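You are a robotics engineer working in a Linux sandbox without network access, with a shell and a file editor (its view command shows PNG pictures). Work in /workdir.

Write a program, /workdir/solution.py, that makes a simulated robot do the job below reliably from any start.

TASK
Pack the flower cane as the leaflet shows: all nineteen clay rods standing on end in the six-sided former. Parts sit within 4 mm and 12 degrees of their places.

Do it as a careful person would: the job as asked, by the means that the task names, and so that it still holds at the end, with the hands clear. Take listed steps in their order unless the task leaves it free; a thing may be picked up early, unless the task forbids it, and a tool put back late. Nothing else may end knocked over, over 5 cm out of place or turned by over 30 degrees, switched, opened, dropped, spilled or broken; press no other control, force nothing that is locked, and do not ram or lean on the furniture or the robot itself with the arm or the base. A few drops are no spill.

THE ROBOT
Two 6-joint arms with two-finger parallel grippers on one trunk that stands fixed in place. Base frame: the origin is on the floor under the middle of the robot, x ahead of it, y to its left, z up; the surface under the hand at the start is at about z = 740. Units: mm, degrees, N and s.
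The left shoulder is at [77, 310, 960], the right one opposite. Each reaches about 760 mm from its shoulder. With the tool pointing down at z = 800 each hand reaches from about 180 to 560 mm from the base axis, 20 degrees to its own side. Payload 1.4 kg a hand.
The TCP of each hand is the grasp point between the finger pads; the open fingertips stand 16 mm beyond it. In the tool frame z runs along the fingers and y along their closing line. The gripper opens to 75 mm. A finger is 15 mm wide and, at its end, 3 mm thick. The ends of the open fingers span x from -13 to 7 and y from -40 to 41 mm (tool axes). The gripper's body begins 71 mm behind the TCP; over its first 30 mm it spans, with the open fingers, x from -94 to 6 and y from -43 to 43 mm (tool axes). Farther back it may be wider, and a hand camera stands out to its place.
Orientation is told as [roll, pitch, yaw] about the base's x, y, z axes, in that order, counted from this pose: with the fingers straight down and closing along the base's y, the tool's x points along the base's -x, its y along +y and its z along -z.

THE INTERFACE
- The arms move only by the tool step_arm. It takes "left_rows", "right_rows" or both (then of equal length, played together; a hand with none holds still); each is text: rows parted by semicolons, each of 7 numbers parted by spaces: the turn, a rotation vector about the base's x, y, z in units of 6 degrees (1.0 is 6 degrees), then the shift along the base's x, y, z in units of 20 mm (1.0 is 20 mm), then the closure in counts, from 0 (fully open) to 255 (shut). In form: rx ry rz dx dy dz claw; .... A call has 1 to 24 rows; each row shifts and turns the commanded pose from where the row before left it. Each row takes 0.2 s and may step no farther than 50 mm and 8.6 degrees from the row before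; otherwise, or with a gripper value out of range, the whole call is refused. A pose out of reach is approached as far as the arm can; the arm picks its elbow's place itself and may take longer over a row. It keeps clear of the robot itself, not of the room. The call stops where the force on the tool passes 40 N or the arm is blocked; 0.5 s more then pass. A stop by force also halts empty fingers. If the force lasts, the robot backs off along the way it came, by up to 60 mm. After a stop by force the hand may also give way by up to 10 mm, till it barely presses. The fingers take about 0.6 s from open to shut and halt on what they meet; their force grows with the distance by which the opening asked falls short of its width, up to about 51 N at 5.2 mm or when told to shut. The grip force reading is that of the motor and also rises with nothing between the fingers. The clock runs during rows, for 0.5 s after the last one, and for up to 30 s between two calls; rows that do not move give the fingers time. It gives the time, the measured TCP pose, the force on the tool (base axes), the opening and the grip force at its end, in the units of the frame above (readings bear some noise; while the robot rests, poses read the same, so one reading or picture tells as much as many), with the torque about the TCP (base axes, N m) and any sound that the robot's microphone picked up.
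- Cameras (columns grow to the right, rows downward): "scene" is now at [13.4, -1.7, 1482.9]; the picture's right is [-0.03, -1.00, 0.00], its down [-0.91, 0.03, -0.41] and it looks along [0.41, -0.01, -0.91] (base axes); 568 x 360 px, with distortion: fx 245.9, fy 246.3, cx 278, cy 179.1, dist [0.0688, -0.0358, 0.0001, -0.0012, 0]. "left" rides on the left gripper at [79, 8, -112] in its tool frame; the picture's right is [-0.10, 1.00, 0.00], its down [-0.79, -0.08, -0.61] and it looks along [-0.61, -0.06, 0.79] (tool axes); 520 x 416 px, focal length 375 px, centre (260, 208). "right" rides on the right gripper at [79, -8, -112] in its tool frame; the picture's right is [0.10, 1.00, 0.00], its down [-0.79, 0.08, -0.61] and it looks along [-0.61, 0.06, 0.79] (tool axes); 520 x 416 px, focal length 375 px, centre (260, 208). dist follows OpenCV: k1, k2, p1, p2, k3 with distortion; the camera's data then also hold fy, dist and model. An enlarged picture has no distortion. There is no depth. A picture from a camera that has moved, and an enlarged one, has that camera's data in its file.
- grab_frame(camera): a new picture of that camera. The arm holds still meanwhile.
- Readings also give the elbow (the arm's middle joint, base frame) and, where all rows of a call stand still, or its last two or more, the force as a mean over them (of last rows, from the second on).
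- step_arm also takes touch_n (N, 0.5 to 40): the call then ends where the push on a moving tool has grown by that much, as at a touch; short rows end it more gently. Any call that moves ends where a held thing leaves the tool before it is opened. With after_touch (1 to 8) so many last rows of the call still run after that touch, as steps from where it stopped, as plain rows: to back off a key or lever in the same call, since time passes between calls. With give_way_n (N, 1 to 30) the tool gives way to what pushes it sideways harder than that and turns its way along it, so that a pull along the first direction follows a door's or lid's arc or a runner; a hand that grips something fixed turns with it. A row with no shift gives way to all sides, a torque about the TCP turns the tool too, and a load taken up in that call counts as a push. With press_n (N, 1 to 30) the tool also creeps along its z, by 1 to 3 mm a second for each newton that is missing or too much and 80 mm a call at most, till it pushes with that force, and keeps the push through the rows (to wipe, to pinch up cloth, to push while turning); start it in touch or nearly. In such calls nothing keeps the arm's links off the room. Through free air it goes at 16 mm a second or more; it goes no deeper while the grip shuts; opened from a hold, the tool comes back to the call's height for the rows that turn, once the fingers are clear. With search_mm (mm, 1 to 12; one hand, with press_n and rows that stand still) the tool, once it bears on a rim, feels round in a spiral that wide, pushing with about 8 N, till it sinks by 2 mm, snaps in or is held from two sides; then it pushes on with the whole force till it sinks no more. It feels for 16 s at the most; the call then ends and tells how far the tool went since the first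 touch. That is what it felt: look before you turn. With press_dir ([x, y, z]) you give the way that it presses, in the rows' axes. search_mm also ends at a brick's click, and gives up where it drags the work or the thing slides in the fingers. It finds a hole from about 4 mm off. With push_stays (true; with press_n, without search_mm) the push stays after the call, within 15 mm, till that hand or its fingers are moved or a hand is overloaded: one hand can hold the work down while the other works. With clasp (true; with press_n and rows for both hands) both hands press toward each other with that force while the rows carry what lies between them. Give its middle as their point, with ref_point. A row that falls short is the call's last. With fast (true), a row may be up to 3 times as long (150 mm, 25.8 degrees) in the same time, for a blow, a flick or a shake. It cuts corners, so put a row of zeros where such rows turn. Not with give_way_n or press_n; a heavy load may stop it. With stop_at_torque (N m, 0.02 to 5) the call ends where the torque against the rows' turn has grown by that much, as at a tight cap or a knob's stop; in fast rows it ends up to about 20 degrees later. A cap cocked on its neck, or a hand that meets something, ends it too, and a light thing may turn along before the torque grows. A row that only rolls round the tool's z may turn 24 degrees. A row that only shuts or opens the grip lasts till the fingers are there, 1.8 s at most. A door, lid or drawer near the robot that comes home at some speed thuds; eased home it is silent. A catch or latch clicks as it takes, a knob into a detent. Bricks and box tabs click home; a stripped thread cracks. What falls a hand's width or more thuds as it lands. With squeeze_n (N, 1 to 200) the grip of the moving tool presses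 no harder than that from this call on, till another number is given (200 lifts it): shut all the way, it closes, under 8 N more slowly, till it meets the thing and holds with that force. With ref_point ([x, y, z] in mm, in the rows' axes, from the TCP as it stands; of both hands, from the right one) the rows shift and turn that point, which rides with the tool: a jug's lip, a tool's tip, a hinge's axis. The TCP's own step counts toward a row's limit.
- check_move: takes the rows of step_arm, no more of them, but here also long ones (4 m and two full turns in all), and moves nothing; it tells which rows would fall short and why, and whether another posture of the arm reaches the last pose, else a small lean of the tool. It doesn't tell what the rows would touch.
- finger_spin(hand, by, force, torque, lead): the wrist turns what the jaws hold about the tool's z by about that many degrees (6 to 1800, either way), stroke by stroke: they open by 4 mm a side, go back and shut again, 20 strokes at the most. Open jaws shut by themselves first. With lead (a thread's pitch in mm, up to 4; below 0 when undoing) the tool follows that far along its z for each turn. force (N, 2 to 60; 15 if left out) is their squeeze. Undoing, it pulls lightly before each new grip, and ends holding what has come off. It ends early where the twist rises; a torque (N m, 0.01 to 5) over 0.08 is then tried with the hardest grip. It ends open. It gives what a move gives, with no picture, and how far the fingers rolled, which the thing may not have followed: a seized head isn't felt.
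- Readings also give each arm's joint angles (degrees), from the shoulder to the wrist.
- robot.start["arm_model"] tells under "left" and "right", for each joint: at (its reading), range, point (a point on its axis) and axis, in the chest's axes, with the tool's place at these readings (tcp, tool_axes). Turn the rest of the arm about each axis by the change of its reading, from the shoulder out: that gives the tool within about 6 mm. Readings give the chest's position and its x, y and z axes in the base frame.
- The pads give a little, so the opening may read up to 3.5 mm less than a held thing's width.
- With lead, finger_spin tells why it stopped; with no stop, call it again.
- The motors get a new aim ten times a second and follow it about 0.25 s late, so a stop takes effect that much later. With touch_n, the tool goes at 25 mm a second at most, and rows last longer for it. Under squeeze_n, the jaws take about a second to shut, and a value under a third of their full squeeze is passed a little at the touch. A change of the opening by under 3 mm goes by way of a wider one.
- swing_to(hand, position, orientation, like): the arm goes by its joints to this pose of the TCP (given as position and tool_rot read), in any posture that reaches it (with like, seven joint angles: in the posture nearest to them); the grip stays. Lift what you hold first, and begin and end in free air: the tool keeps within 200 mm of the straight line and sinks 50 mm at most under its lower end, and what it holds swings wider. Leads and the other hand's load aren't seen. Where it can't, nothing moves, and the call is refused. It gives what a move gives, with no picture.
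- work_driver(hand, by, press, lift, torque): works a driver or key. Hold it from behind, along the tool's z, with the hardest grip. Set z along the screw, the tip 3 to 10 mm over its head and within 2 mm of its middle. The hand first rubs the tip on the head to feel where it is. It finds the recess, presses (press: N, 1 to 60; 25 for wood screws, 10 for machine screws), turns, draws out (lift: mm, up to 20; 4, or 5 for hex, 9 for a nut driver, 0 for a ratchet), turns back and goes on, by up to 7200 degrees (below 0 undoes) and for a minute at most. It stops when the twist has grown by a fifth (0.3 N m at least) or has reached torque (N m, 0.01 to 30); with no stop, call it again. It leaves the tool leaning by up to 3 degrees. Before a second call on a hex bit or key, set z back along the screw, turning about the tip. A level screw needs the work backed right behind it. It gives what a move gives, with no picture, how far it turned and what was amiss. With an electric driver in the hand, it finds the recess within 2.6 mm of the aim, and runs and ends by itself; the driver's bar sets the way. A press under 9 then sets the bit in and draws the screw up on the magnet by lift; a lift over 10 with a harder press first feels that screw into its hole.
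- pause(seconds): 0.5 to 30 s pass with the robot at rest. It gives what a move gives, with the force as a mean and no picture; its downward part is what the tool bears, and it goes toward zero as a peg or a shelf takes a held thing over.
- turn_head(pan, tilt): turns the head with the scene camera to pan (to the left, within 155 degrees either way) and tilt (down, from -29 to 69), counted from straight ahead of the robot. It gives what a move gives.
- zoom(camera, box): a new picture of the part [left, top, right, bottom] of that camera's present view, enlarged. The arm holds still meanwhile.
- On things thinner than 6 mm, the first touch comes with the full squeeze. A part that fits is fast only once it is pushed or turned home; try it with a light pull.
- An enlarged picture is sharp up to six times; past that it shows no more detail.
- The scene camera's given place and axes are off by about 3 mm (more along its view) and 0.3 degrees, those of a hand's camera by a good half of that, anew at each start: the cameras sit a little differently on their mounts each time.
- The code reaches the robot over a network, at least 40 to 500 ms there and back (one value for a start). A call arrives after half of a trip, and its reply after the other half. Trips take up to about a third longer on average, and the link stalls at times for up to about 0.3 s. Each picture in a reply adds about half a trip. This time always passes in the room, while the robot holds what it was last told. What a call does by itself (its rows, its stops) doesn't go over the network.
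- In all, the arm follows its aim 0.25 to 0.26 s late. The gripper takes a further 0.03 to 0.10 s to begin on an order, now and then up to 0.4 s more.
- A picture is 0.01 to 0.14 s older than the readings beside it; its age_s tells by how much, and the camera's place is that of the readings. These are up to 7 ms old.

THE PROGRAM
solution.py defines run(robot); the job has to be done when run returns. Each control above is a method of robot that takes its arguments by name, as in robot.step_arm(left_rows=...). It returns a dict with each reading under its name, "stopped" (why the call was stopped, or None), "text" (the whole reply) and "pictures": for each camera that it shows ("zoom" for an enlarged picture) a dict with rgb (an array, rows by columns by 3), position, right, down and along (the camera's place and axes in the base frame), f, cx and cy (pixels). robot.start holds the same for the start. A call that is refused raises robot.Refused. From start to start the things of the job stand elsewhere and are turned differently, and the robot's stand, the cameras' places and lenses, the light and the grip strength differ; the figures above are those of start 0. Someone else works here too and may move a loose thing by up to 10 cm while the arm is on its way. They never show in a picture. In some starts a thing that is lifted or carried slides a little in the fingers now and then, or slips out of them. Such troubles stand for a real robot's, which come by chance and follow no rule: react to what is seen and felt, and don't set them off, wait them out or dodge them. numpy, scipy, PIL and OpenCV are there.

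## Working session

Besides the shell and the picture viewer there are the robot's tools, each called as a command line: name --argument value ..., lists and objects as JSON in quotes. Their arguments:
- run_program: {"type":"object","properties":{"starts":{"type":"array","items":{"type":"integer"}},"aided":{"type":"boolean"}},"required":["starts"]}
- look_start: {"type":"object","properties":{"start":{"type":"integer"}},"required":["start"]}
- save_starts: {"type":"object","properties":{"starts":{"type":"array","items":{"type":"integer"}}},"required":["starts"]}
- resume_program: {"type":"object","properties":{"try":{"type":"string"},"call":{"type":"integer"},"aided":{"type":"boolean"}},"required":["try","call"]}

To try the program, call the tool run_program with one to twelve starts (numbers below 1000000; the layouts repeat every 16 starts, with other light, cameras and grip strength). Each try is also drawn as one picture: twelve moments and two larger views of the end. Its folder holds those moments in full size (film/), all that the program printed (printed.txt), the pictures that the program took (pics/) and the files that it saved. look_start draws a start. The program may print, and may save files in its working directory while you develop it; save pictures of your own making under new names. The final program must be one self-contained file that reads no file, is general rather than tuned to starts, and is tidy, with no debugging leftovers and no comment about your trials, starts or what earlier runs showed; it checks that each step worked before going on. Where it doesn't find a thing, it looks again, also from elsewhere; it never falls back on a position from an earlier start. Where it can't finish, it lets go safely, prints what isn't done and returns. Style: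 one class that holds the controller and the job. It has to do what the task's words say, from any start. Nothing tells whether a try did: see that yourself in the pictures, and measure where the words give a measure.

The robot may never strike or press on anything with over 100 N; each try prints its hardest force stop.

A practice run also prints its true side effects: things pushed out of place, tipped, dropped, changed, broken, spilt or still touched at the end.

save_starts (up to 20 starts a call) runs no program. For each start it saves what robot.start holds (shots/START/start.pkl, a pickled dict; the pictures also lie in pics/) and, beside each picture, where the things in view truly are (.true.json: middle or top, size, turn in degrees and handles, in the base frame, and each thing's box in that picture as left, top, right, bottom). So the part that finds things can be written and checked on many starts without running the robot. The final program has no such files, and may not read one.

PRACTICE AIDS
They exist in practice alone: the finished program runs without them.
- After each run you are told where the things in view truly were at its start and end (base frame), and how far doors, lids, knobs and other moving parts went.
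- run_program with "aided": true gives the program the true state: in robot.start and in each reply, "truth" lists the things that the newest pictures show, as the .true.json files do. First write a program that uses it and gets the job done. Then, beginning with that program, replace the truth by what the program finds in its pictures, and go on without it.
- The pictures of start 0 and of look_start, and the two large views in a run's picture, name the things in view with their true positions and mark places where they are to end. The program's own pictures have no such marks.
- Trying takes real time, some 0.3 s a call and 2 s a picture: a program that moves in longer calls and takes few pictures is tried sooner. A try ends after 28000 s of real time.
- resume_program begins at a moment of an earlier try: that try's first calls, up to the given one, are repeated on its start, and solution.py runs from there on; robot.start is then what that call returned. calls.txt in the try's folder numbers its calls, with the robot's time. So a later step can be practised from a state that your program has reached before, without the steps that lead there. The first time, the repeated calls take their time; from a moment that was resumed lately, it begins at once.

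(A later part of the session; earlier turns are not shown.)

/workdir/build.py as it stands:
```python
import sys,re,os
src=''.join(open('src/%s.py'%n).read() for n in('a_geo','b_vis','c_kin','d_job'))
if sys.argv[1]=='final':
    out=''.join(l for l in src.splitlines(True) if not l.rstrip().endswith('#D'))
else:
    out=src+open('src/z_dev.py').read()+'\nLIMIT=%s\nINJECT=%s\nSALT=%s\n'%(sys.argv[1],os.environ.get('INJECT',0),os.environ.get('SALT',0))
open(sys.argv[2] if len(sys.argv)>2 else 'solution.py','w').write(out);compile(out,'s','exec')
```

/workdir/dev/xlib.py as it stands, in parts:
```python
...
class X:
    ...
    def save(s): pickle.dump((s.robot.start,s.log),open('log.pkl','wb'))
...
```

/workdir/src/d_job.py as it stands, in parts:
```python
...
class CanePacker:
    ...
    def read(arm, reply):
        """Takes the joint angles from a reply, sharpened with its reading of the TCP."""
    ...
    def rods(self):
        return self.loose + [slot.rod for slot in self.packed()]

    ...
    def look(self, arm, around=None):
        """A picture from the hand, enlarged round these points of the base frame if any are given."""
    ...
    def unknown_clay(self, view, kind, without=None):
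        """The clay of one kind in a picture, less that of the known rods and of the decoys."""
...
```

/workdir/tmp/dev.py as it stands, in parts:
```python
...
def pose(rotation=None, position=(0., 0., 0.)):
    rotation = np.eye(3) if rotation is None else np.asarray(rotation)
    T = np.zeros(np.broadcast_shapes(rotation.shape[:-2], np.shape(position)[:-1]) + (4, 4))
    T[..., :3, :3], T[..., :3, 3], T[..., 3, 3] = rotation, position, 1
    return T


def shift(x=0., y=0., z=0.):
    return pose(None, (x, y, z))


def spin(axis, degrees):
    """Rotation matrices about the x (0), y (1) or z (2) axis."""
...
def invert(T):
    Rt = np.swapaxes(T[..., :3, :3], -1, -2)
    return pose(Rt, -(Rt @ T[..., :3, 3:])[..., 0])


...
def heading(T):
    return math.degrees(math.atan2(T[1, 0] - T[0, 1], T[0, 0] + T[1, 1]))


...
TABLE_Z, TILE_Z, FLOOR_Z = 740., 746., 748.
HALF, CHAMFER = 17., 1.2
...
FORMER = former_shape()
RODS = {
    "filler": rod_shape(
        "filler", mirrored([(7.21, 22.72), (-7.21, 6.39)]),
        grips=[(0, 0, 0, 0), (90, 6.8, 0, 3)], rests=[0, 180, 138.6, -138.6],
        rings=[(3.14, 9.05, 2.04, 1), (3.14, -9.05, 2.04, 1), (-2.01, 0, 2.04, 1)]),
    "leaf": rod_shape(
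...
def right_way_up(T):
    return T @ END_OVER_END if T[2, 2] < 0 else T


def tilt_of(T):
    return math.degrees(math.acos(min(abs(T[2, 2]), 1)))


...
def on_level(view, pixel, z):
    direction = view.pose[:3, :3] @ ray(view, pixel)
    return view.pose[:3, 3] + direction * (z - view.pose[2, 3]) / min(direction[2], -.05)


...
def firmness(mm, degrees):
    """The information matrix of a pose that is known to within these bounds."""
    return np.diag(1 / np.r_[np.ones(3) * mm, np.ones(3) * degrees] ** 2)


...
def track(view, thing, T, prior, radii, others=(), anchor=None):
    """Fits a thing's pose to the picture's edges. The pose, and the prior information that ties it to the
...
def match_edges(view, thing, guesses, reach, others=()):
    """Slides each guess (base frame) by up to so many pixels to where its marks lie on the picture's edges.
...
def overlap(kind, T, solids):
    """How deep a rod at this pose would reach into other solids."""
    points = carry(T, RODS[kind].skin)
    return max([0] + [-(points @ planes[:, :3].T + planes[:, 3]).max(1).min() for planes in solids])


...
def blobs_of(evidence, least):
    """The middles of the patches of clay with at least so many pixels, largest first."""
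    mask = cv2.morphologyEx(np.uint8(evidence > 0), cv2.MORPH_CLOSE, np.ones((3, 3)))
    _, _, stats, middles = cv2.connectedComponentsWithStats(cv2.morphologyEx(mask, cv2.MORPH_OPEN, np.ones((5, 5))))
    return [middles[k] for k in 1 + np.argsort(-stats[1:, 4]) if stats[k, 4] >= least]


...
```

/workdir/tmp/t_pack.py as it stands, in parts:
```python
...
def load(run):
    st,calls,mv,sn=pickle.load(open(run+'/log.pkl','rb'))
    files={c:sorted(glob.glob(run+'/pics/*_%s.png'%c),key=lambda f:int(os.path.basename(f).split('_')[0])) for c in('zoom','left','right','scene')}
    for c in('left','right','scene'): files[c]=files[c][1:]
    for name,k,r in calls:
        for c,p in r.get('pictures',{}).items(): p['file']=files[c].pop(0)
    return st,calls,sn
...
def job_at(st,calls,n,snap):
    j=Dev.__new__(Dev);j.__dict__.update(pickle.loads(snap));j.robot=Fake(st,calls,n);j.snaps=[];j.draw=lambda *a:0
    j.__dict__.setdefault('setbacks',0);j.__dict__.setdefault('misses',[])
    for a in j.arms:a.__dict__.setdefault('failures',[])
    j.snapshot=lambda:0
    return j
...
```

```bash
cd /workdir && sed -n 830,1170p src/d_job.py; cat src/z_dev.py
```

```text
                return None
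            goal = rod.pose @ plan.grip
            step = difference(goal, hand_pose(arm))
            in_line = np.linalg.norm(step[:2]) < 12 and np.linalg.norm(step[3:]) < 14
            if plan.arm is arm and in_line and abs(arm.gap - plan.gap) < 3:
                break
        else:
            raise RuntimeError(f"the {rod.kind} rod can't be approached")
        above = max(heights(rod.kind, rod.pose)[1], TILE_Z + 2 * HALF - 12) - carry(goal, FINGER[0])[:, 2].min()
        level = pose(spin(2, math.degrees(math.atan2(-goal[0, 1], goal[1, 1]))), goal[:3, 3])
        self.resync(arm)
        self.settle(arm, make_aim(raised(goal, above + 5), raised(level, above + 5), 2.5, 1.5, 4, 1.5, 2, 1.5), 3)
        if stands(rod.pose) or abs(plan.grip[2, 1]) > .3:
            self.settle(arm, make_aim(goal, level, 1.6, 1.3, 1.1, 1.2, 2, 1.5), 4)
        else:
            self.settle(arm, make_aim(raised(goal, 6), raised(level, 6), 1.6, 1.6, 2, 1, 2, 1.5), 3, False)
            self.glide(arm, make_aim(raised(goal, -3.5), level, 1.6, 1.6, 1, 1, 2, 1.5), False)
        seat = invert(hand_pose(arm)) @ rod.pose
        self.jaws(arm, 0)
        self.log("  grip", arm.gap, round(plan.width, 1))  #D
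        if not plan.width - 6 < arm.gap < plan.width + 4:
            raise RuntimeError(f"the fingers didn't close on the {rod.kind} rod")
        self.loose = [other for other in self.loose if other is not rod]
        planned = invert(plan.grip)
        planned[[0, 2], 3] = seat[[0, 2], 3]
        arm.held = Record(kind=rod.kind, pose=planned, source=rod)
        self.reach(arm, raised(goal, 20), raised(goal, 45), stride=15)
        if not self.sight_held(arm, True):
            raise RuntimeError(f"the {rod.kind} rod can't be made out in the fingers")
        return plan

    def let_go(self, arm, gap):
        """Opens the fingers to this gap and lifts them clear."""
        hand, arm.held = hand_pose(arm), None
        self.jaws(arm, gap)
        self.reach(arm, raised(hand, 14), raised(hand, 32), stride=12)

    @staticmethod
    def held_grip(arm):
        return Record(poses=invert(arm.held.pose)[None], widths=np.array([arm.gap + .4]), costs=np.zeros(1))

    def set_down(self, arm, slot):
        """Puts the held rod on the table, turned so that it can be taken on toward its slot, or else as it hangs."""
        kind, source = arm.held.kind, arm.held.source
        frames, rests = self.stages(source, slot)
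        for hanging in level_pose(0, np.arange(-40, 41, 20), (0, 0, 0)) @ arm.held.pose:
            rest = pose(hanging[:3, :3], -UP * heights(kind, pose(hanging[:3, :3]))[0])
            rests.append((rest, np.full(len(frames), 50 + rest[2, 3]), (0,)))
        cost, _, place, rest = self.best_staging(arm, source, self.held_grip(arm), np.zeros(1), frames, rests)
        if not np.isfinite(cost):
            raise RuntimeError(f"there is nowhere to put the {kind} rod down")
        self.log("set down", place[:3, 3], round(cost, 1), "stands", stands(rest), "lean", np.linalg.norm(difference(place, rest)[3:]))  #D
        self.travel(arm, raised(place, 45) @ invert(arm.held.pose))
        self.check_held(arm, self.look(arm))
        self.settle(arm, make_aim(raised(place, 8) @ invert(arm.held.pose), raised(place, 8), 4, 4, 4, 1.5, 1.5, 2), 3)
        hand = hand_pose(arm)
        self.reach(arm, raised(hand, TABLE_Z - 2.5 - heights(kind, hand @ arm.held.pose)[0]), stride=4, free=False)
        now, then = (carry(T, RODS[kind].corners) for T in (hand_pose(arm) @ arm.held.pose, rest))
        self.loose.append(make_rod(kind, shift(*(now - then)[now[:, 2].argmin(), :2]) @ rest))
        self.let_go(arm, arm.gap + JAW_PLAY)
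        return self.loose[-1]

    def steer(self, arm, place, frame, bounds, tries):
        """Brings the held rod, or else the hand, to a pose over the former, with a look before and after each
        correction."""
        for turn in range(tries + 1):
            self.sight_all(arm)
            hand = place @ invert(arm.held.pose) if arm.held else place
            aim = make_aim(hand, frame, *np.multiply(bounds, 1 + .1 * turn))
            self.log("  steer", turn, self.miss(arm, aim) * aim.bounds)  #D
            if turn == tries or np.abs(self.miss(arm, aim)).max() <= 1:
                return
            self.settle(arm, aim, 3)

    def enter(self, arm, entry, room):
        """Lowers the held rod past its neighbours' tops. Tells whether it went in; if not, it is lifted off them."""
        def frame(place):
            return pose(spin(2, arm.reading[0]), place[:3, 3] - HALF * UP)

        over, inside = raised(entry, 2 * HALF + 5), raised(entry, 2 * HALF - 7)
        side = float(np.clip(.5 * room, .45, 1.1))
        self.steer(arm, over, frame(over), (3, side, 3, .9, 2, 1.2), 4)
        self.glide(arm, make_aim(inside @ invert(arm.held.pose), frame(inside), .6, 1, 1.5, 2, 1, 2), room > 1.8)
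        self.sight_all(arm)
        left = difference(hand_pose(arm) @ arm.held.pose, inside)
        self.log("  entered", left)  #D
        if left[2] > 3.6:
            self.reach(arm, raised(hand_pose(arm), 9), stride=6)
        return left[2] <= 3.6

    def seat(self, arm, slot, entry, place, room):
        """Lowers the held rod to where it is let go, pushing it outward. If it rides up or jams on the way, it is
        drawn back for another run."""
        def aim_at(T, bounds):
            return make_aim(T @ invert(arm.held.pose), T, *bounds)

        drop = self.slot_costs(arm, slot, self.held_grip(arm))[2][0]
        low, place = raised(entry, drop + 5), raised(place, drop)
        bounds, high = np.array((*SEATING[slot.kind][1:], 1.4, 1.5, 1.5, 1.5)), False
        for turn in range(7):
            if high or turn in (0, 3):
                self.glide(arm, aim_at(low, (1, 1, 1.5, 1.5, 1.5, 1.5)), room > 1.8 and not turn)
                self.glide(arm, aim_at(place, bounds), False)
            else:
                self.settle(arm, aim_at(place, bounds), 2, False)
            self.sight_all(arm)
            miss = self.miss(arm, aim_at(place, bounds))
            self.log("  steer", turn, miss * bounds)  #D
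            high = miss[2] * bounds[2] < -2.2
            if not high and (turn >= 5 or np.abs(miss).max() <= 1 + .14 * turn):
                return
        raise RuntimeError(f"the {slot.kind} rod doesn't go down")

    def insert(self, arm, slot):
        """Lowers the held rod where its slot has room, seats it and lets it go. Tells whether the grip allowed that."""
        self.resync(arm)
        for attempt in range(14):
            grip = self.held_grip(arm)
            cost, place, _ = (value[0] for value in self.slot_costs(arm, slot, grip))
            if not (np.isfinite(cost) and 3.5 < grip_depths(grip)[0] < (17 if slot.kind == "filler" else 12)):
                return False
            entry, room, seat = self.way_in(slot, place)
            self.log("insert cost %.1f drop %.1f room %.1f" % (cost, _, room), (invert(place) @ entry)[:2, 3], (invert(place) @ seat)[:2, 3])  #D
            if not attempt:
                self.travel(arm, raised(entry, 2 * HALF + 12) @ invert(arm.held.pose))
            if self.enter(arm, entry, room):
                break
        else:
            raise RuntimeError(f"the {slot.kind} rod doesn't go in")
        self.seat(arm, slot, entry, seat, room)
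        T = hand_pose(arm) @ arm.held.pose
        self.log("  release", difference(invert(place) @ T, np.eye(4)), "depth", grip_depths(self.held_grip(arm)))  #D
        slot.rod = make_rod(slot.kind, pose(spin(2, heading(T)), (*T[:2, 3], FLOOR_Z + HALF)))
        self.let_go(arm, arm.gap + TIGHT_PLAY)
        self.inspect(arm, self.packed())
        return True

    def unpack(self, slot):
        """From now on the rod in this slot counts as a loose one."""
        self.loose.append(slot.rod)
        slot.rod = None

    def touch(self, slot, arm, goal, gap):
        """Brings the fingers down to a packed rod; open ones then close across it."""
        place = self.former @ slot.place
        frame = pose(place[:3, :3], goal[:3, 3])
        self.travel(arm, raised(goal, 24), gap)
        self.resync(arm)
        self.steer(arm, raised(goal, 17), raised(frame, 17), (1.2, 1.2, 3, 1.5, 1.5, 1.5), 2)
        self.glide(arm, make_aim(goal, frame, .6, 1, 1, 2, 2, 2), False)
        if gap:
            self.settle(arm, make_aim(goal, frame, .9, 2, 1.5, 2, 2, 2), 2, False)
            self.jaws(arm, 0)
            self.log("  pinched", arm.gap, self.miss(arm, make_aim(goal, frame, 1, 1, 1, 1, 1, 1)))  #D
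            slot.rod.pose = place
        slot.rod.sure = False

    def lift_out(self, slot):
        """Puts a packed petal on the table together with the filler behind it, since no finger fits between the two.
        Tells whether there was room for that. It weighs as several setbacks."""
        behind = min(self.slots[:6], key=lambda other: apart(other.place, slot.place))
        cost, arm, goal, gap = self.plan_pinch(slot)
        self.log("MEND lift out", round(heading(slot.place)), np.array(self.offset(slot)), arm.side, "cost %.1f" % cost)  #D
        if cost > 9 or not behind.rod:
            return False
        self.setbacks += 3
        self.touch(slot, arm, goal, gap)
        if abs(arm.gap - PINCHES["petal"][1]) > 5:
            raise RuntimeError("the fingers didn't close on the petal rod and its filler")
        hand, beside = hand_pose(arm), invert(behind.place) @ slot.place
        arm.held = Record(kind="filler", pose=invert(hand) @ behind.rod.pose, source=behind.rod)
        slot.rod, slot.mends, behind.rod = None, 0, None
        self.reach(arm, raised(hand, 20), raised(hand, 45), stride=8)
        if not self.sight_held(arm, True):
            raise RuntimeError("the filler rod can't be made out in the fingers")
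        filler = self.set_down(arm, behind)
        self.loose.append(make_rod("petal", filler.pose @ beside))
        self.review(self.packed())
        return True

    def mend(self, slot):
        """Rights a packed rod that sits badly. Where there is room, it is taken out and put in anew. Else the
        fingers close across it, centred on where it belongs; or, if it stands high or that hasn't helped, they
        press it down. A petal that is still far off after all that is lifted out."""
        slot.mends += 1
        high = heights(slot.kind, slot.rod.pose)[0] > FLOOR_Z + 3
        if slot.kind in ("filler", "leaf") and slot.mends < 3 and (plan := self.plan_removal(slot)) and plan.direct:
            self.log("MEND repack", slot.kind, round(heading(slot.place)), np.array(self.offset(slot)))  #D
            self.unpack(slot)
            self.fill(slot)
            return
        if slot.kind == "petal" and slot.mends == MENDS and self.fault(slot, True) > 1 and self.lift_out(slot):
            return
        press = high != (slot.mends == 3) or slot.kind == "centre"
        cost, arm, goal, gap = self.plan_tamp(slot) if press else self.plan_pinch(slot)
        if cost <= 9:
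            self.log("MEND", slot.kind, round(heading(slot.place)), np.array(self.offset(slot)), arm.side, "cost %.1f gap %.1f" % (cost, gap), (invert(self.former @ slot.place) @ goal)[:3, 3], "tilt %.0f" % np.degrees(np.arcsin(-goal[2, 0])))  #D
            self.touch(slot, arm, goal, gap)
            self.let_go(arm, min(gap, arm.gap + TIGHT_PLAY))
            self.inspect(arm, self.packed())

    # ------------------------------------------------------------ the job as a whole

    def tidy(self):
        """Makes sure that nothing has strayed into the former and that the packed rods sit well. One that can't
        be righted in its slot is to be taken out again."""
        while True:
            self.review([slot for slot in self.packed() if not slot.rod.sure])
            self.search_former({slot.kind for slot in self.packed() + self.open_slots()})
            faulty = [slot for slot in self.packed() if slot.rod.sure and self.fault(slot) > 1 and slot.mends < MENDS]
            if not faulty:
                break
            self.mend(max(faulty, key=self.fault))
        for slot in self.packed():
            if tilt_of(slot.rod.pose) > 12 or apart(slot.rod.pose, self.former @ slot.place) > 6:
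                self.unpack(slot)
                slot.mends = 0

    def make_room(self, rods):
        """Puts away a rod that stands in the way of these, even a packed one if they have fallen into the former."""
        def distance(other):
            return min(apart(other.pose, rod.pose) for rod in rods)

        homes = [(rod, None) for rod in self.loose]
        if self.in_former(rods[0]):
            homes += [(slot.rod, slot) for slot in self.packed()]
        for other, home in sorted(homes, key=lambda pair: distance(pair[0])):
            if 0 < distance(other) < 80:
                slot = home or self.empty_slot(other.kind)
                plan = self.plan_removal(home) if home else self.plan(slot, [other])
                self.log("MEND room", other.kind, bool(home), bool(plan))  #D
                if plan:
                    if home:
                        self.unpack(home)
                    if plan := self.take(slot, plan):
                        self.set_down(plan.arm, slot)
                        return
                elif home and home.kind == "petal" and self.lift_out(home):
                    return
        raise RuntimeError(f"no {rods[0].kind} rod can be taken")

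    def fill(self, slot):
        """Brings a rod to the slot, by way of the table where one grip won't do. It stays on the table if rods
        that come before it had to be taken out."""
        rods = [rod for rod in self.stock(slot.kind) if self.in_former(rod)] or self.stock(slot.kind)
        if not rods:
            raise RuntimeError(f"a {slot.kind} rod isn't found")
        for _ in range(14):
            plan = self.plan(slot, rods)
            if not plan:
                self.make_room(rods)
            elif plan := self.take(slot, plan):
                due = self.open_slots()[0].kind == slot.kind
                if due and plan.direct and self.insert(plan.arm, slot):
                    return
                rods = [self.set_down(plan.arm, slot)]
                if not due:
                    return
        raise RuntimeError(f"the {slot.kind} rod can't be brought to its place")

    def free_hands(self):
        """Brings the hands back empty into free air after a step that went wrong. Fingers that are shut on
        something open only where it rests."""
        for arm in self.arms:
            if arm.held and heights(arm.held.kind, hand_pose(arm) @ arm.held.pose)[0] < TABLE_Z + 3:
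                arm.held = None
            if arm.claw == 255 and arm.gap > EMPTY_GAP and not arm.held:
                self.jaws(arm, arm.gap + TIGHT_PLAY)
            rise = FLOOR_Z + 85 - hand_pose(arm)[2, 3]
            if rise > 0:
                self.lift(arm, min(rise, 40))
            if arm.gap < EMPTY_GAP:
                arm.held = None
            if arm.held:
                self.sight_held(arm, False)
                self.set_down(arm, self.empty_slot(arm.held.kind))

    def pack(self):
        """Takes stock of the table and the former, packs what is left, and looks the whole cane over."""
        self.survey()
        for arm in self.arms:
            if not arm.calibrated:
                self.calibrate(arm)
        self.review(self.packed())
        self.search_former(KINDS)
        self.tidy()
        while self.open_slots() and self.setbacks < SETBACKS:
            slot = self.next_slot()
            if not self.stock(slot.kind):
                self.search_table(slot.kind)
            self.fill(slot)
            if not self.open_slots():
                self.review(self.packed())
            self.tidy()

    def attempt(self, *steps):
        """Runs the steps and tells whether they went through. A setback is noted, with where the hands were."""
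        try:
            for step in steps:
                step()
            return True
        except (RuntimeError, self.robot.Refused) as trouble:
            print(f"Setback: {trouble}.")
            self.log("TROUBLE", trouble)  #D
            self.setbacks += 1
            for arm in self.arms:
                if not arm.parked:
                    arm.failures.append(hand_pose(arm))
            return False

    def report(self):
        """Prints what isn't done."""
        undone = []
        for slot in self.slots:
            if not slot.rod:
                undone.append(f"{slot.kind} not packed")
            elif not slot.rod.sure:
                undone.append(f"{slot.kind} not made out in its place")
            elif math.hypot(*self.offset(slot)[:3]) > 4 or math.hypot(*self.offset(slot)[3:]) > 12:
                undone.append(f"{slot.kind} out of its place")
        counts = [f"{undone.count(fault)} x {fault}" for fault in dict.fromkeys(undone)]
        print("Not done: " + "; ".join(counts) + "." if undone else "All nineteen rods stand in their places.")
        self.log("final", np.array([self.offset(s) for s in self.packed()] + [(0, 0, 0, 0, 0)]).__abs__().max(0), "mends", sum(s.mends for s in self.slots), "setbacks", self.setbacks)  #D

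    def run(self):
        for arm in self.arms:
            self.resync(arm)
        while self.setbacks < SETBACKS and not self.attempt(self.free_hands, self.pack):
            pass
        for _ in range(4):
            if self.attempt(self.free_hands, self.withdraw):
                break
        self.report()


def run(robot):
    CanePacker(robot).run()


import pickle, time, traceback, os
np.set_printoptions(precision=2, suppress=True, linewidth=220)


class Recorder:
    def __init__(s, robot):
        s._r = robot; s.start = robot.start; s.Refused = robot.Refused; s.calls = []
    def __getattr__(s, name):
        def call(**k):
            r = getattr(s._r, name)(**k)
            s.calls.append((name, k, {a: ({c: {x: y for x, y in p.items() if x != 'rgb'} for c, p in b.items()} if a == 'pictures' else b) for a, b in r.items()}))
            return r
        return call


class Dev(CanePacker):
    moves = []; time = 0; drawn = 0; mended = 0
    def log(s, *a):
        print('%d %.0f' % (len(s.robot.calls), s.time), *[round(float(x), 2) if isinstance(x, float) else x for x in a], flush=True, file=LOG)
        if str(a[0]).startswith(('final', 'MEND', 'INJ')): print(len(s.robot.calls), *a[:6], flush=True)
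    def draw(s, view, thing, T, others=()):
        Tc = invert(view.pose) @ T
        m = visible_marks(view, thing, Tc, [p @ view.pose for p in others])
        im = np.uint8(255 * (view.image / 255) ** .8)
        if len(m):
            sp, ac = projected(view, m, Tc); o, t = find_edges(view, m, sp, ac, 2)
            for p, a, b in zip(sp, o, t): cv2.circle(im, np.int32(p + .5), 1, (0, 255, 0) if abs(a) < .9 and b > 0 else (255, 0, 0), -1)
        os.makedirs('dbg', exist_ok=True); s.drawn += 1
        cv2.imwrite('dbg_%04d_%d.jpg' % (len(s.robot.calls), s.drawn), im[..., ::-1])
    def open_slots(s):
        if sum(x.rod is not None for x in s.slots) >= LIMIT: return []
        return super().open_slots()
    def cross(s, arm, goal, gap=None):
        s.inject = arm.held is not None and RNG.random() < INJECT
        return super().cross(arm, goal, gap)
    def move(s, arm, waypoints, **k):
        if getattr(s, 'inject', False):
            s.inject = False
            path = s.route(arm, waypoints, 20); n = int(len(path) * RNG.uniform(.03, .6)) or 1
            super().move(arm, path[:n][::-1][::4][::-1], **k)
            s.log('INJECT drop', arm.held.kind, (hand_pose(arm) @ arm.held.pose)[:3, 3])
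            s.jaws(arm, arm.gap + 12); s.jaws(arm, 0)
            raise RuntimeError('injected slip')
        return super().move(arm, waypoints, **k)
    def snapshot(s):
        s.snaps.append((len(s.robot.calls), pickle.dumps({k: v for k, v in s.__dict__.items() if k not in ('robot', 'snaps')})))
    def look(s, *a, **k):
        s.snapshot(); return super().look(*a, **k)


def run(robot):
    global RNG, LOG
    LOG = open('log.txt', 'w')
    t0 = time.time(); rec = Recorder(robot)
    if not all(c in robot.start.get('pictures', {}) for c in ('scene', 'left', 'right')):
        pics = {}
        for c in ('scene', 'left', 'right'):
            r = robot.grab_frame(camera=c); pics[c] = r['pictures'][c]
        rec.start = dict(robot.start); rec.start.update({k: v for k, v in r.items() if k != 'pictures'}); rec.start['pictures'] = pics
        print(sorted(rec.start))
    RNG = np.random.default_rng(int(rec.start['pictures']['scene']['rgb'].sum()) + SALT)
    job = Dev(rec); job.snaps = []
    try:
        job.run()
    except BaseException:
        traceback.print_exc(file=__import__('sys').stdout)
    pickle.dump((rec.start, rec.calls, job.moves, job.snaps), open('log.pkl', 'wb'))
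    print('wall %.0f cpu %.0f' % (time.time() - t0, time.process_time()))
```

```bash
cd /workdir && ls -t tmp | head -12; cat tmp/t_stray.py; echo ----; cat tmp/t_play.py; echo ----; cat tmp/exp_base.py tmp/exp4.py; ls runs | tail -20; sed -n 1,400p runs/038_start318/log.txt | awk '$1>=120 && $1<=175' | cut -c1-200
```

```text
a.png
exp4.py
dev.py
t_ease.py
exp3.py
exp2.py
exp1.py
exp_base.py
chk.py
b.png
mm.py
solution_final_030.py
import sys,re
exec(open('tmp/t_pack.py').read().split("if __name__=='__main__':\n  for run")[0])
for run in sys.argv[1:]:
    st,calls,sn=load('runs/'+run);sn=dict(sn);k=0
    for l in open('runs/'+run+'/log.txt'):
        if ' stray ' in l and k<9:
            k+=1;w=l.split();n=int(w[0])-1;j=job_at(st,calls,n,sn[n]);arm=j.arms[calls[n][1]['camera']=='right'];p=np.array(re.search(r'\[(.*)\]',l).group(1).split(),float)
            L=[];j.log=lambda *a:L.append(a);j.sight_stray(arm,w[3],[p-UP*5,p+UP*15]);print(run,n,w[3:7],p,L[0][2:],round(L[1][1],1),flush=True)
----
import pickle,sys,numpy as np
sys.path.insert(0,'tmp');from plot import *
D=pickle.load(open('tmp/hyst.pkl','rb'));runs=sorted(set(r for r,j in D));ims=[]
for j in (0,1,4):
    ims.append(plot([(D[r,j][1],D[r,j][1]-D[r,j][2]) for r in runs],500,300,'J%d read -> read-link'%(j+1)))
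for j in (0,1,4):
    ims.append(plot([(D[r,j][0]-D[r,j][1],D[r,j][1]-D[r,j][2]) for r in runs],500,300,'J%d c-q -> read-link'%(j+1)))
for j in (0,1,4):
    r=runs[0];ims.append(plot([(D[r,j][0],D[r,j][1]),(D[r,j][0],D[r,j][2])],500,300,'J%d c -> read, link'%(j+1)))
grid(ims,3,'tmp/m.png')
----

import os


def setup(robot, centre=(465, 50), empty=()):
    global RNG, LOG
    LOG = open('log.txt', 'w')
    rec = Recorder(robot); pics = {}
    for c in ('scene', 'left', 'right'):
        r = robot.grab_frame(camera=c); pics[c] = r['pictures'][c]
    rec.start = dict(robot.start); rec.start.update({k: v for k, v in r.items() if k != 'pictures'}); rec.start['pictures'] = pics
    RNG = np.random.default_rng(1)
    job = Dev(rec); job.snaps = []
    job.former = pose(None, (*centre, FLOOR_Z))
    for i, slot in enumerate(job.slots):
        if i not in empty:
            slot.rod = make_rod(slot.kind, job.former @ slot.place)
    for arm in job.arms:
        arm.claw = int(round(255 * (1 - arm.gap / 75)))
    return job, rec


def show(job, slot, tag):
    print(len(job.robot.calls), tag, slot.rod.sure, np.round(job.offset(slot), 1), flush=True)


def finish(job, rec):
    pickle.dump((rec.start, rec.calls, job.moves, job.snaps), open('log.pkl', 'wb'))


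def run(robot):
    job, rec = setup(robot, empty=(14, 18))
    plain = job.insert
    drops = [DROP]
    def insert(arm, slot):
        if slot.kind != 'petal' or not drops: return plain(arm, slot)
        x, y, z, tilt = drops.pop()
        T = job.former @ slot.place @ shift(x, y, z) @ pose(spin(0, tilt))
        job.resync(arm)
        job.travel(arm, raised(T, 10) @ invert(arm.held.pose))
        job.steer(arm, T, T, (1, 1, 2, 2, 2, 2), 2)
        job.log('INJECT drop', x, y, z, tilt)
        job.jaws(arm, arm.gap + 12); job.jaws(arm, 0)
        raise RuntimeError('injected slip')
    Dev.insert = staticmethod(insert)
    try:
        for arm in job.arms: job.resync(arm)
        job.free_hands(); job.survey()
        for arm in job.arms: job.calibrate(arm)
        job.review(job.packed())
        job.slots[15].mends = 3
        job.run()
        for s in job.packed()[12:]: show(job, s, s.kind)
    except BaseException:
        traceback.print_exc(file=__import__('sys').stdout)
    finish(job, rec)
030_start255
031_start1004
032_start304
032_start305
032_start309
032_start311
032_start314
032_start315
032_start316
032_start318
032_start325
032_start327
032_start331
032_start334
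033_start318
034_start318
035_start318
036_start318
037_start318
038_start318
129 1536 survey [465.  50.] 0.0 2 48 [('centre', array([659.09, 481.14, 749.66]))]
129 1536   travel 1 14.0 [30. 30.]
132 1546   former 1 36 0.62 841 [ 0.3  -0.81 -0.74 -0.29 -0.2  -0.08]
132 1546   travel 1 14.0 [30. 30.]
134 1550   former 1 6 0.72 1036 [-0.72  0.86  0.98  0.39  0.34 -0.05]
135 1550   stray petal 0.59 38 21 [457.39  33.35 755.84]
135 1550   overlap 6.77 True
135 1550   travel 1 14.0 [30. 30.]
137 1556   former 1 11 0.73 1037 [-0.18  0.43  0.47  0.19  0.13  0.04]
137 1556   travel 1 14.0 [30. 30.]
139 1564   travel 1 14.0 [30. 30.]
142 1572   former 1 15 0.74 1023 [ 0.01 -0.5   0.31 -0.2   0.08 -0.15]
142 1572   travel 1 14.0 [30. 30.]
144 1576   former 1 12 0.74 1020 [-0.21 -0.03 -0.21 -0.07  0.15 -0.05]
145 1576   stray petal 0.55 35 54 [464.56  52.05 766.5 ]
145 1576   overlap 8.93 True
145 1576   travel 1 14.0 [30. 30.]
147 1582   former 1 12 0.74 1030 [ 0.16  0.1   0.45  0.01 -0.02 -0.05]
147 1582   travel 1 14.0 [30. 30.]
149 1586   former 1 12 0.76 1046 [ 0.08 -0.16 -0.52 -0.09  0.06 -0.08]
150 1586   stray petal 0.51 33 54 [463.45  50.09 768.24]
150 1586   overlap 8.02 True
150 1586   travel 1 14.0 [30. 30.]
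152 1598   travel 1 14.0 [30. 30.]
155 1605   former 1 14 0.7 1004 [-0.25  0.35  0.22  0.21  0.2   0.02]
156 1605   stray petal 0.33 35 38 [446.1   55.58 788.81]
156 1605   overlap 1.47 True
156 1605   travel 1 14.0 [30. 30.]
158 1611   former 1 11 0.72 1016 [-0.13  0.16  0.51  0.07  0.05 -0.06]
159 1611   stray petal 0.53 40 36 [458.8   37.67 766.18]
159 1611   overlap 8.3 True
159 1611 plan petal -150 left [553.21 327.66 763.  ] cost 1.3 width 19.9 play 15 True tilt 15
159 1611   travel 1 4.0 [30.   27.55]
161 1621   fits petal [(0.8, -96)]
161 1621   rod 17 [-3.67 11.23 -0.08 -0.    0.   -6.02]
161 1621 plan petal -150 left [552.49 334.06 763.21] cost 1.6 width 19.9 play 15 True tilt 15
163 1625     glide [ 1.33 -0.9   3.37 -4.11 -1.29 -7.46] [-0.    0.55 -1.05  1.    0.01  0.  ] miss [-0.34  1.13 -0.47  0.34  0.03 -0.  ]
164 1628     glide [ 0.    1.25  0.88 -1.76  0.    0.  ] [-0.    0.12 -0.22  0.42  0.    0.  ] miss [-0.22  0.51 -0.36  0.24 -0.05 -0.03]
166 1632   grip 19.3 19.9
168 1635   held 1 0.96 93 [ 0.26  0.15  0.63 -0.74 -1.05 -0.65] gap 19.3
169 1636 insert cost 0.3 drop 8.7 room 2.0 [-2.4 -0.6] [ 2. -0.]
169 1636   travel 2 2.0 [30. 12.]
171 1641   still held 0.49 48 0.8 [-0.44  0.02  0.23 -0.39 -0.2  -0.06]
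171 1641   former 1 15 0.78 828 [ 0.18 -0.09 -0.05  0.02 -0.07  0.01]
171 1641   steer 0 [ 0.89  4.72 -6.9   0.13 -0.16  0.59]
172 1644     glide [ 0.54  0.51  0.76 -1.43  0.14  0.03] [-0.66  1.15 -2.09  2.15  1.75  1.56] miss [-0.18  0.45 -1.3  -0.18  0.14 -0.19]
173 1644   still held 0.41 40 0.7 [-0.16 -0.01  0.03 -0.61 -0.1  -0.18]
174 1644   held 10 0.58 57 [-0.14 -0.03  0.23  0.1   0.12 -0.1 ] gap 19.3
174 1644   former 1 5 0.8 865 [-0.33 -0.38  0.39  0.02  0.   -0.11]
174 1644   steer 1 [-0.41 -0.04 -0.76 -0.01  0.12 -0.34]
175 1648     glide [ 0.    1.04  1.24 -2.16  0.    0.  ] [ 0. -0. -0.  0.  0.  0.] miss [ 0.17 -0.16 -6.64 -0.    0.02 -0.37]
```

```bash
cd /workdir && cat tmp/t_pack.py | head -40; ls runs/038_start318 | head -30; ls runs/038_start318/pics | sed -n 1,60p | tr '\n' ' '; sed -n 1,400p runs/038_start318/log.txt | awk '$1>=105 && $1<=129' | cut -c1-200; cat tmp/mm.py
```

```text
import sys,glob,os
os.system('python build.py 19 tmp/sol.py');exec(open('tmp/sol.py').read())
exec(open('tmp/t_true.py').read().split("exec(open('tmp/sol.py').read())")[1].split("if __name__")[0])
from PIL import Image
def load(run):
    st,calls,mv,sn=pickle.load(open(run+'/log.pkl','rb'))
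    files={c:sorted(glob.glob(run+'/pics/*_%s.png'%c),key=lambda f:int(os.path.basename(f).split('_')[0])) for c in('zoom','left','right','scene')}
    for c in('left','right','scene'): files[c]=files[c][1:]
    for name,k,r in calls:
        for c,p in r.get('pictures',{}).items(): p['file']=files[c].pop(0)
    return st,calls,sn
class Fake:
    Refused=KeyError
    def __init__(s,st,calls,n): s.start=st;s.all=calls;s.calls=calls[:n]
    def zoom(s,**k):
        r=dict(s.all[len(s.calls)][2]);s.calls=s.all[:len(s.calls)+1]
        r['pictures']={c:dict(p,rgb=np.array(Image.open(p['file']).convert('RGB'))) for c,p in r['pictures'].items()};return r
    grab_frame=zoom
def job_at(st,calls,n,snap):
    j=Dev.__new__(Dev);j.__dict__.update(pickle.loads(snap));j.robot=Fake(st,calls,n);j.snaps=[];j.draw=lambda *a:0
    j.__dict__.setdefault('setbacks',0);j.__dict__.setdefault('misses',[])
    for a in j.arms:a.__dict__.setdefault('failures',[])
    j.snapshot=lambda:0
    return j
if __name__=='__main__':
  for run in sorted(glob.glob('runs/%s*'%sys.argv[1])):
    st,calls,sn=load(run);print(run);prev=set();F=former_of(calls,pickle.loads(sn[-1][1])['former']);errs=[];nuns=0
    for n,snap in sn:
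        if calls[n][0]!='zoom':continue
        j=job_at(st,calls,n,snap)
        if any(a.held for a in j.arms):continue
        now={i for i,s in enumerate(j.slots) if s.rod}
        for i in now: j.slots[i].rod.sure=i in prev;j.slots[i].rod.mends=0
        arm=[a for a in j.arms if a.side==calls[n][1]['camera']][0];L=[];j.log=lambda *a:L.append(a);t0=time.time()
        un=j.inspect(arm,j.packed())
        for i in sorted(now):
            s=j.slots[i];tr=[t for t in calls[n][2].get('truth') or [] if s.kind in t['name'] and np.linalg.norm(t['centre'][:2]-(F@s.place)[:2,3])<10]
            o=np.array(j.offset(s))[[0,1,3,4]];t=None
            if tr: t=np.r_[carry(invert(F@s.place),np.array(tr[0]['centre'],float))[:2],tr[0]['tilt'],(tr[0]['yaw']-heading(F@s.place)+180)%360-180]
            if t is not None and s.rod.sure and not any(s is u for u in un): errs.append(o-t)
calls.txt
dbg
dbg_0017_1.jpg
dbg_0019_2.jpg
dbg_0021_3.jpg
dbg_0024_4.jpg
dbg_0029_5.jpg
dbg_0031_6.jpg
dbg_0033_7.jpg
dbg_0036_8.jpg
dbg_0038_10.jpg
dbg_0038_11.jpg
dbg_0038_12.jpg
dbg_0038_13.jpg
dbg_0038_14.jpg
dbg_0038_15.jpg
dbg_0038_16.jpg
dbg_0038_17.jpg
dbg_0038_18.jpg
dbg_0038_19.jpg
dbg_0038_20.jpg
dbg_0038_21.jpg
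dbg_0038_22.jpg
dbg_0038_23.jpg
dbg_0038_24.jpg
dbg_0038_25.jpg
dbg_0038_26.jpg
dbg_0038_9.jpg
dbg_0053_27.jpg
dbg_0056_28.jpg
1002_left.json 1002_left.png 1003_zoom.json 1003_zoom.png 1005_left.json 1005_left.png 1006_zoom.json 1006_zoom.png 1008_left.json 1008_left.png 1019_zoom.json 1019_zoom.png 1022_left.json 1022_left.png 1026_left.json 1026_left.png 1028_left.json 1028_left.png 1030_left.json 1030_left.png 1032_left.json 1032_left.png 1034_left.json 1034_left.png 1036_left.json 1036_left.png 1038_left.json 1038_left.png 1042_left.json 1042_left.png 1045_left.json 1045_left.png 1047_left.json 1047_left.png 1049_left.json 1049_left.png 1051_left.json 1051_left.png 1053_left.json 1053_left.png 1055_left.json 1055_left.png 1057_left.json 1057_left.png 1059_left.json 1059_left.png 1061_left.json 1061_left.png 1063_left.json 1063_left.png 1065_left.json 1065_left.png 1067_left.json 1067_left.png 1070_left.json 1070_left.png 1072_left.json 1072_left.png 1074_left.json 1074_left.png 106 1506   held 1 0.99 93 [ 0.4  -0.06  0.05  0.22 -0.59  0.01] gap 18.8
107 1507   travel 2 3.7 [30.   19.67]
109 1511   still held 0.44 41 1.3 [ 0.23 -0.37  0.12 -0.11  0.56  0.28]
110 1511   held 2 0.88 84 [ 1.04  0.06  1.66 -0.11  2.41 -0.12] gap 18.8
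110 1511   former 1 18 0.75 821 [ 0.26 -0.23 -0.54 -0.25 -0.13 -0.12]
110 1511   steer 0 [ 1.49 -1.05 -7.3   2.89 -0.3  -0.41]
111 1515     glide [ 0.53 -0.67  4.04 -5.74 -1.9  -0.2 ] [-0.16  0.49 -1.12  1.31  0.64  1.25] miss [-0.45  1.49  0.25  0.04 -0.05 -0.1 ]
112 1518     glide [ 0.    0.13 -0.43  0.27  0.    0.  ] [-0.   -0.91  1.69 -2.12  0.    0.  ] miss [-0.09  1.34  0.89  0.19  0.03 -0.15]
113 1521     glide [ 0.   -0.15 -0.08  0.02  0.    0.  ] [ 0.    0.91 -1.69  2.12 -0.   -0.  ] miss [ 0.04  0.53 -0.87  0.16  0.02 -0.14]
114 1521   still held 0.64 61 0.7 [ 0.32 -0.69 -0.49 -0.32 -0.24 -0.47]
114 1521   former 1 8 0.75 813 [ 0.03 -0.04  0.71 -0.03 -0.05  0.03]
114 1521   steer 1 [ 0.06  0.78 -0.23  0.2   0.05 -0.13]
114 1521 INJECT drop -8 -6 44 20
118 1526 TROUBLE injected slip
119 1529   travel 1 14.0 [30. 30.]
129 1536 survey [465.  50.] 0.0 2 48 [('centre', array([659.09, 481.14, 749.66]))]
129 1536   travel 1 14.0 [30. 30.]
import sys,glob,os
from PIL import Image, ImageDraw
d=sys.argv[1]; lo,hi=int(sys.argv[2]),int(sys.argv[3]); cols=int(sys.argv[4]) if len(sys.argv)>4 else 4
pat=sys.argv[5] if len(sys.argv)>5 else ''
fs=sorted([f for f in glob.glob('runs/%s/pics/*.png'%d) if lo<=int(os.path.basename(f).split('_')[0])<=hi and pat in f],key=lambda f:int(os.path.basename(f).split('_')[0]))
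W=1600//cols;H=int(W*.8)
im=Image.new('RGB',(W*cols,H*((len(fs)+cols-1)//cols)))
for i,f in enumerate(fs):
    p=Image.open(f).convert('RGB'); p.thumbnail((W,H))
    ImageDraw.Draw(p).text((5,5),os.path.basename(f),fill=(255,0,0))
    im.paste(p,((i%cols)*W,(i//cols)*H))
im.save('tmp/a.png'); print(len(fs))
```

```bash
cd /workdir && python - <<'E'
from PIL import Image
import glob
fs=[sorted(glob.glob('runs/038_start318/dbg_%04d_*.jpg'%n))[-1] for n in (135,145,150,156,159)]
print(fs)
im=Image.new('RGB',(520*3,416*2))
for i,f in enumerate(fs): im.paste(Image.open(f).resize((520,416)),((i%3)*520,(i//3)*416))
im.save('tmp/a.png')
E
```

```text
['runs/038_start318/dbg_0135_48.jpg', 'runs/038_start318/dbg_0145_52.jpg', 'runs/038_start318/dbg_0150_55.jpg', 'runs/038_start318/dbg_0156_57.jpg', 'runs/038_start318/dbg_0159_59.jpg']
```

View /workdir/tmp/a.png

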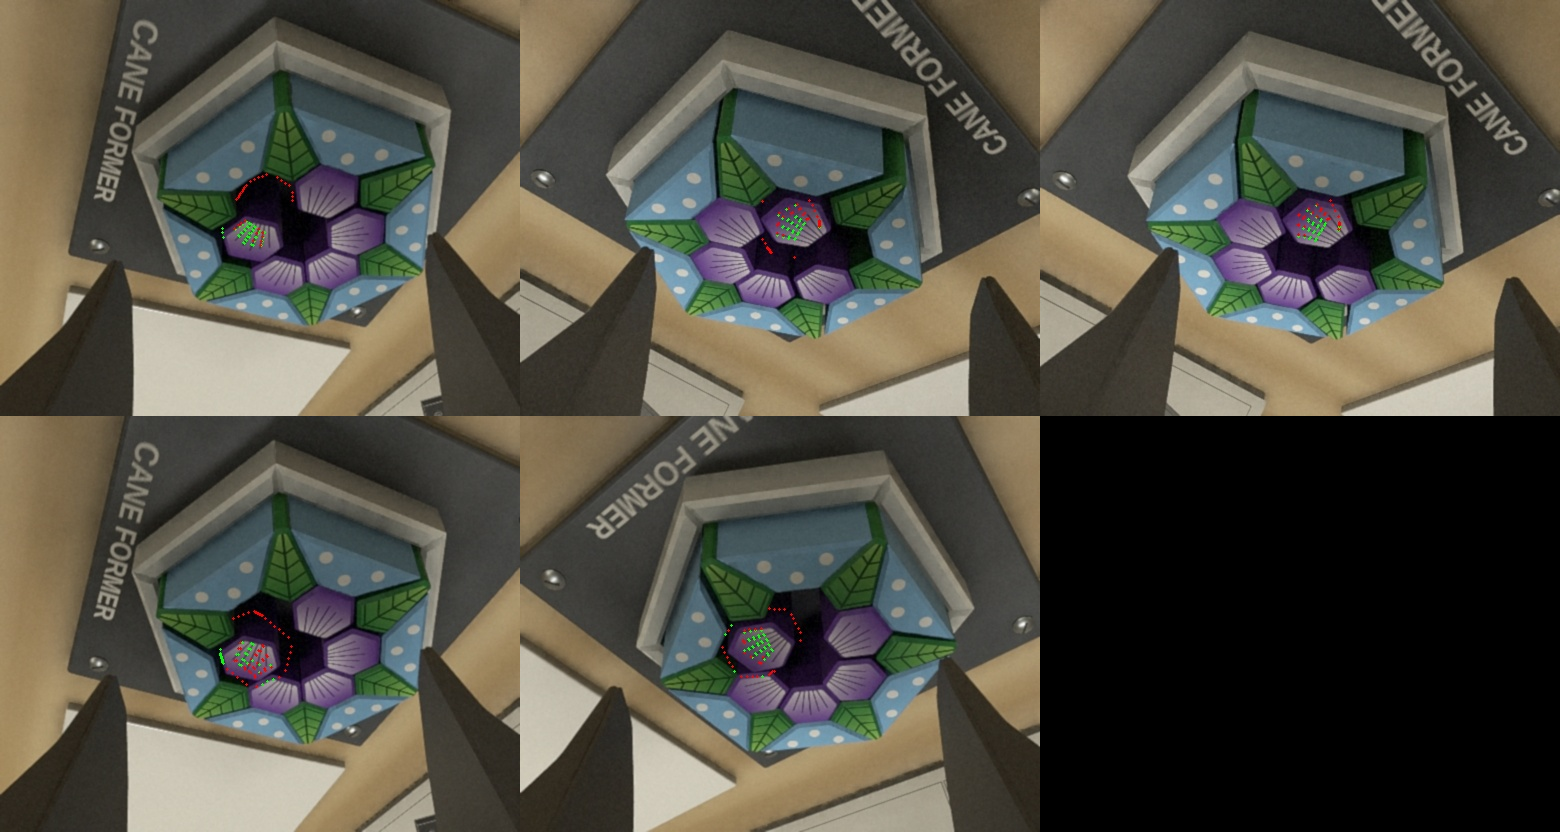

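```bash
cd /workdir && ls runs/038_start318/pics | sort -n | grep png | head -12; cat > tmp/t_stray2.py <<'E'
import sys,re
exec(open('tmp/t_pack.py').read().split("if __name__=='__main__':\n  for run")[0])
run='runs/038_start318'
st,calls,sn=load(run);sn=dict(sn)
for n in (135,145,150,156,159):
    n-=1
    j=job_at(st,calls,n,sn[n]);arm=j.arms[calls[n][1]['camera']=='right']
    print(n,calls[n][0],calls[n][2]['pictures']['zoom']['file'])
    view=j.look(arm,np.array([[465,50,760.]]))
    kind='petal'
    others = [planes @ invert(j.former) for planes in FORMER.solids]
    others += [planes @ invert(rod.pose) for rod in j.rods() if rod.sure for planes in RODS[rod.kind].solids]
    ev=j.unknown_clay(view,kind)
    px=blobs_of(ev,150)[0]
    t0=time.time();res=[]
    for top in (0,8,16,24,34):
        p=on_level(view,px,FLOOR_Z+2*HALF+top)
        leans=[(0,0)]+[(t,w) for t in (12,24) for w in range(0,360,45)]
        guesses=[pose(spin(2,w)@spin(1,t)@spin(2,yaw-w),p)@shift(z=-HALF) for t,w in leans for yaw in range(0,360,10)]
        reach=round(9*view.focal[0]/np.linalg.norm(view.pose[:3,3]-p))
        starts=match_edges(view,RODS[kind],guesses,reach,others)
        for s in starts[:6]:
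            f=track(view,RODS[kind],s,firmness(4,8),(5,3,2,2),others)
            res.append((f.support*f.count/(f.count+20),f.support,f.count,top,(invert(j.former)@f.pose)[:3,3],tilt_of(f.pose),heading(invert(j.former)@right_way_up(f.pose)),overlap(kind,f.pose,others)))
    for r in sorted(res,key=lambda r:-r[0])[:5]: print('  ',*[np.round(x,2) for x in r])
    print(time.time()-t0)
E
python tmp/t_stray2.py
```

```text
675_scene.png
676_left.png
677_right.png
685_scene.png
686_zoom.png
687_zoom.png
688_zoom.png
689_zoom.png
690_zoom.png
691_zoom.png
693_left.png
694_left.png
134 zoom runs/038_start318/pics/814_zoom.png
   0.57 0.74 64 0 [-15.5   -4.45  20.06] 1.51 -86.17 0
   0.4 0.55 51 8 [-18.47   1.8   30.93] 5.81 -87.53 4.25
   0.4 0.55 52 16 [-22.08   9.22  38.41] 2.66 -88.2 4.43
   0.39 0.55 47 8 [-20.96   5.63  29.64] 9.12 -83.12 5.45
   0.38 0.53 49 8 [-18.72   1.85  30.86] 5.65 -84.77 4.29
13.434136152267456
144 zoom runs/038_start318/pics/824_zoom.png
   0.39 0.57 43 8 [-24.41 -17.41  30.48] 4.1 -80.97 6.01
   0.37 0.55 42 8 [-24.41 -17.15  29.78] 0.65 -86.25 4.91
   0.32 0.49 37 8 [-24.71 -14.49  30.08] 12.34 -76.68 7.08
   0.32 0.49 38 8 [-26.24 -15.37  30.53] 10.01 -78.11 5.42
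   0.31 0.46 42 16 [-30.06 -23.15  37.02] 1.73 -86.47 6.39
14.56045413017273
149 zoom runs/038_start318/pics/829_zoom.png
   0.39 0.57 43 8 [-24.06 -17.62  29.9 ] 1.54 -86.61 5.13
   0.38 0.56 43 8 [-24.26 -16.17  29.34] 2.47 -82.02 5.96
   0.33 0.51 38 8 [-23.93 -14.53  29.72] 12.17 -77.19 7.19
   0.31 0.48 37 8 [-25.38 -15.19  29.91] 9.87 -77.79 6.56
   0.28 0.43 36 8 [-27.29 -18.83  31.21] 8.87 -90.31 6.14
14.736055850982666
155 zoom runs/038_start318/pics/835_zoom.png
   0.56 0.74 63 0 [-15.47  -4.74  19.59] 1.81 -86.55 0
   0.39 0.54 51 0 [-13.32  -8.76  21.71] 17.12 -89.42 4.66
   0.37 0.53 46 16 [-24.26  12.02  36.32] 11.7 -84.0 5.66
   0.36 0.52 47 8 [-18.96   2.08  30.94] 5.79 -84.91 4.61
   0.35 0.5 47 16 [-22.13   8.99  37.89] 2.8 -88.45 4.53
12.729337930679321
158 zoom runs/038_start318/pics/838_zoom.png
   0.13 0.23 26 34 [-36.88  12.19  56.53] 26.66 -94.79 0
   0.12 0.23 21 8 [-20.97   0.1   31.1 ] 23.37 -80.57 2.95
   0.12 0.23 21 16 [-30.42   3.53  38.39] 16.29 38.67 5.7
   0.12 0.21 24 34 [-37.33  12.17  58.28] 26.76 77.97 0
   0.11 0.23 20 0 [-15.85  -3.97  24.39] 23.13 100.98 1.89
13.05823826789856
```

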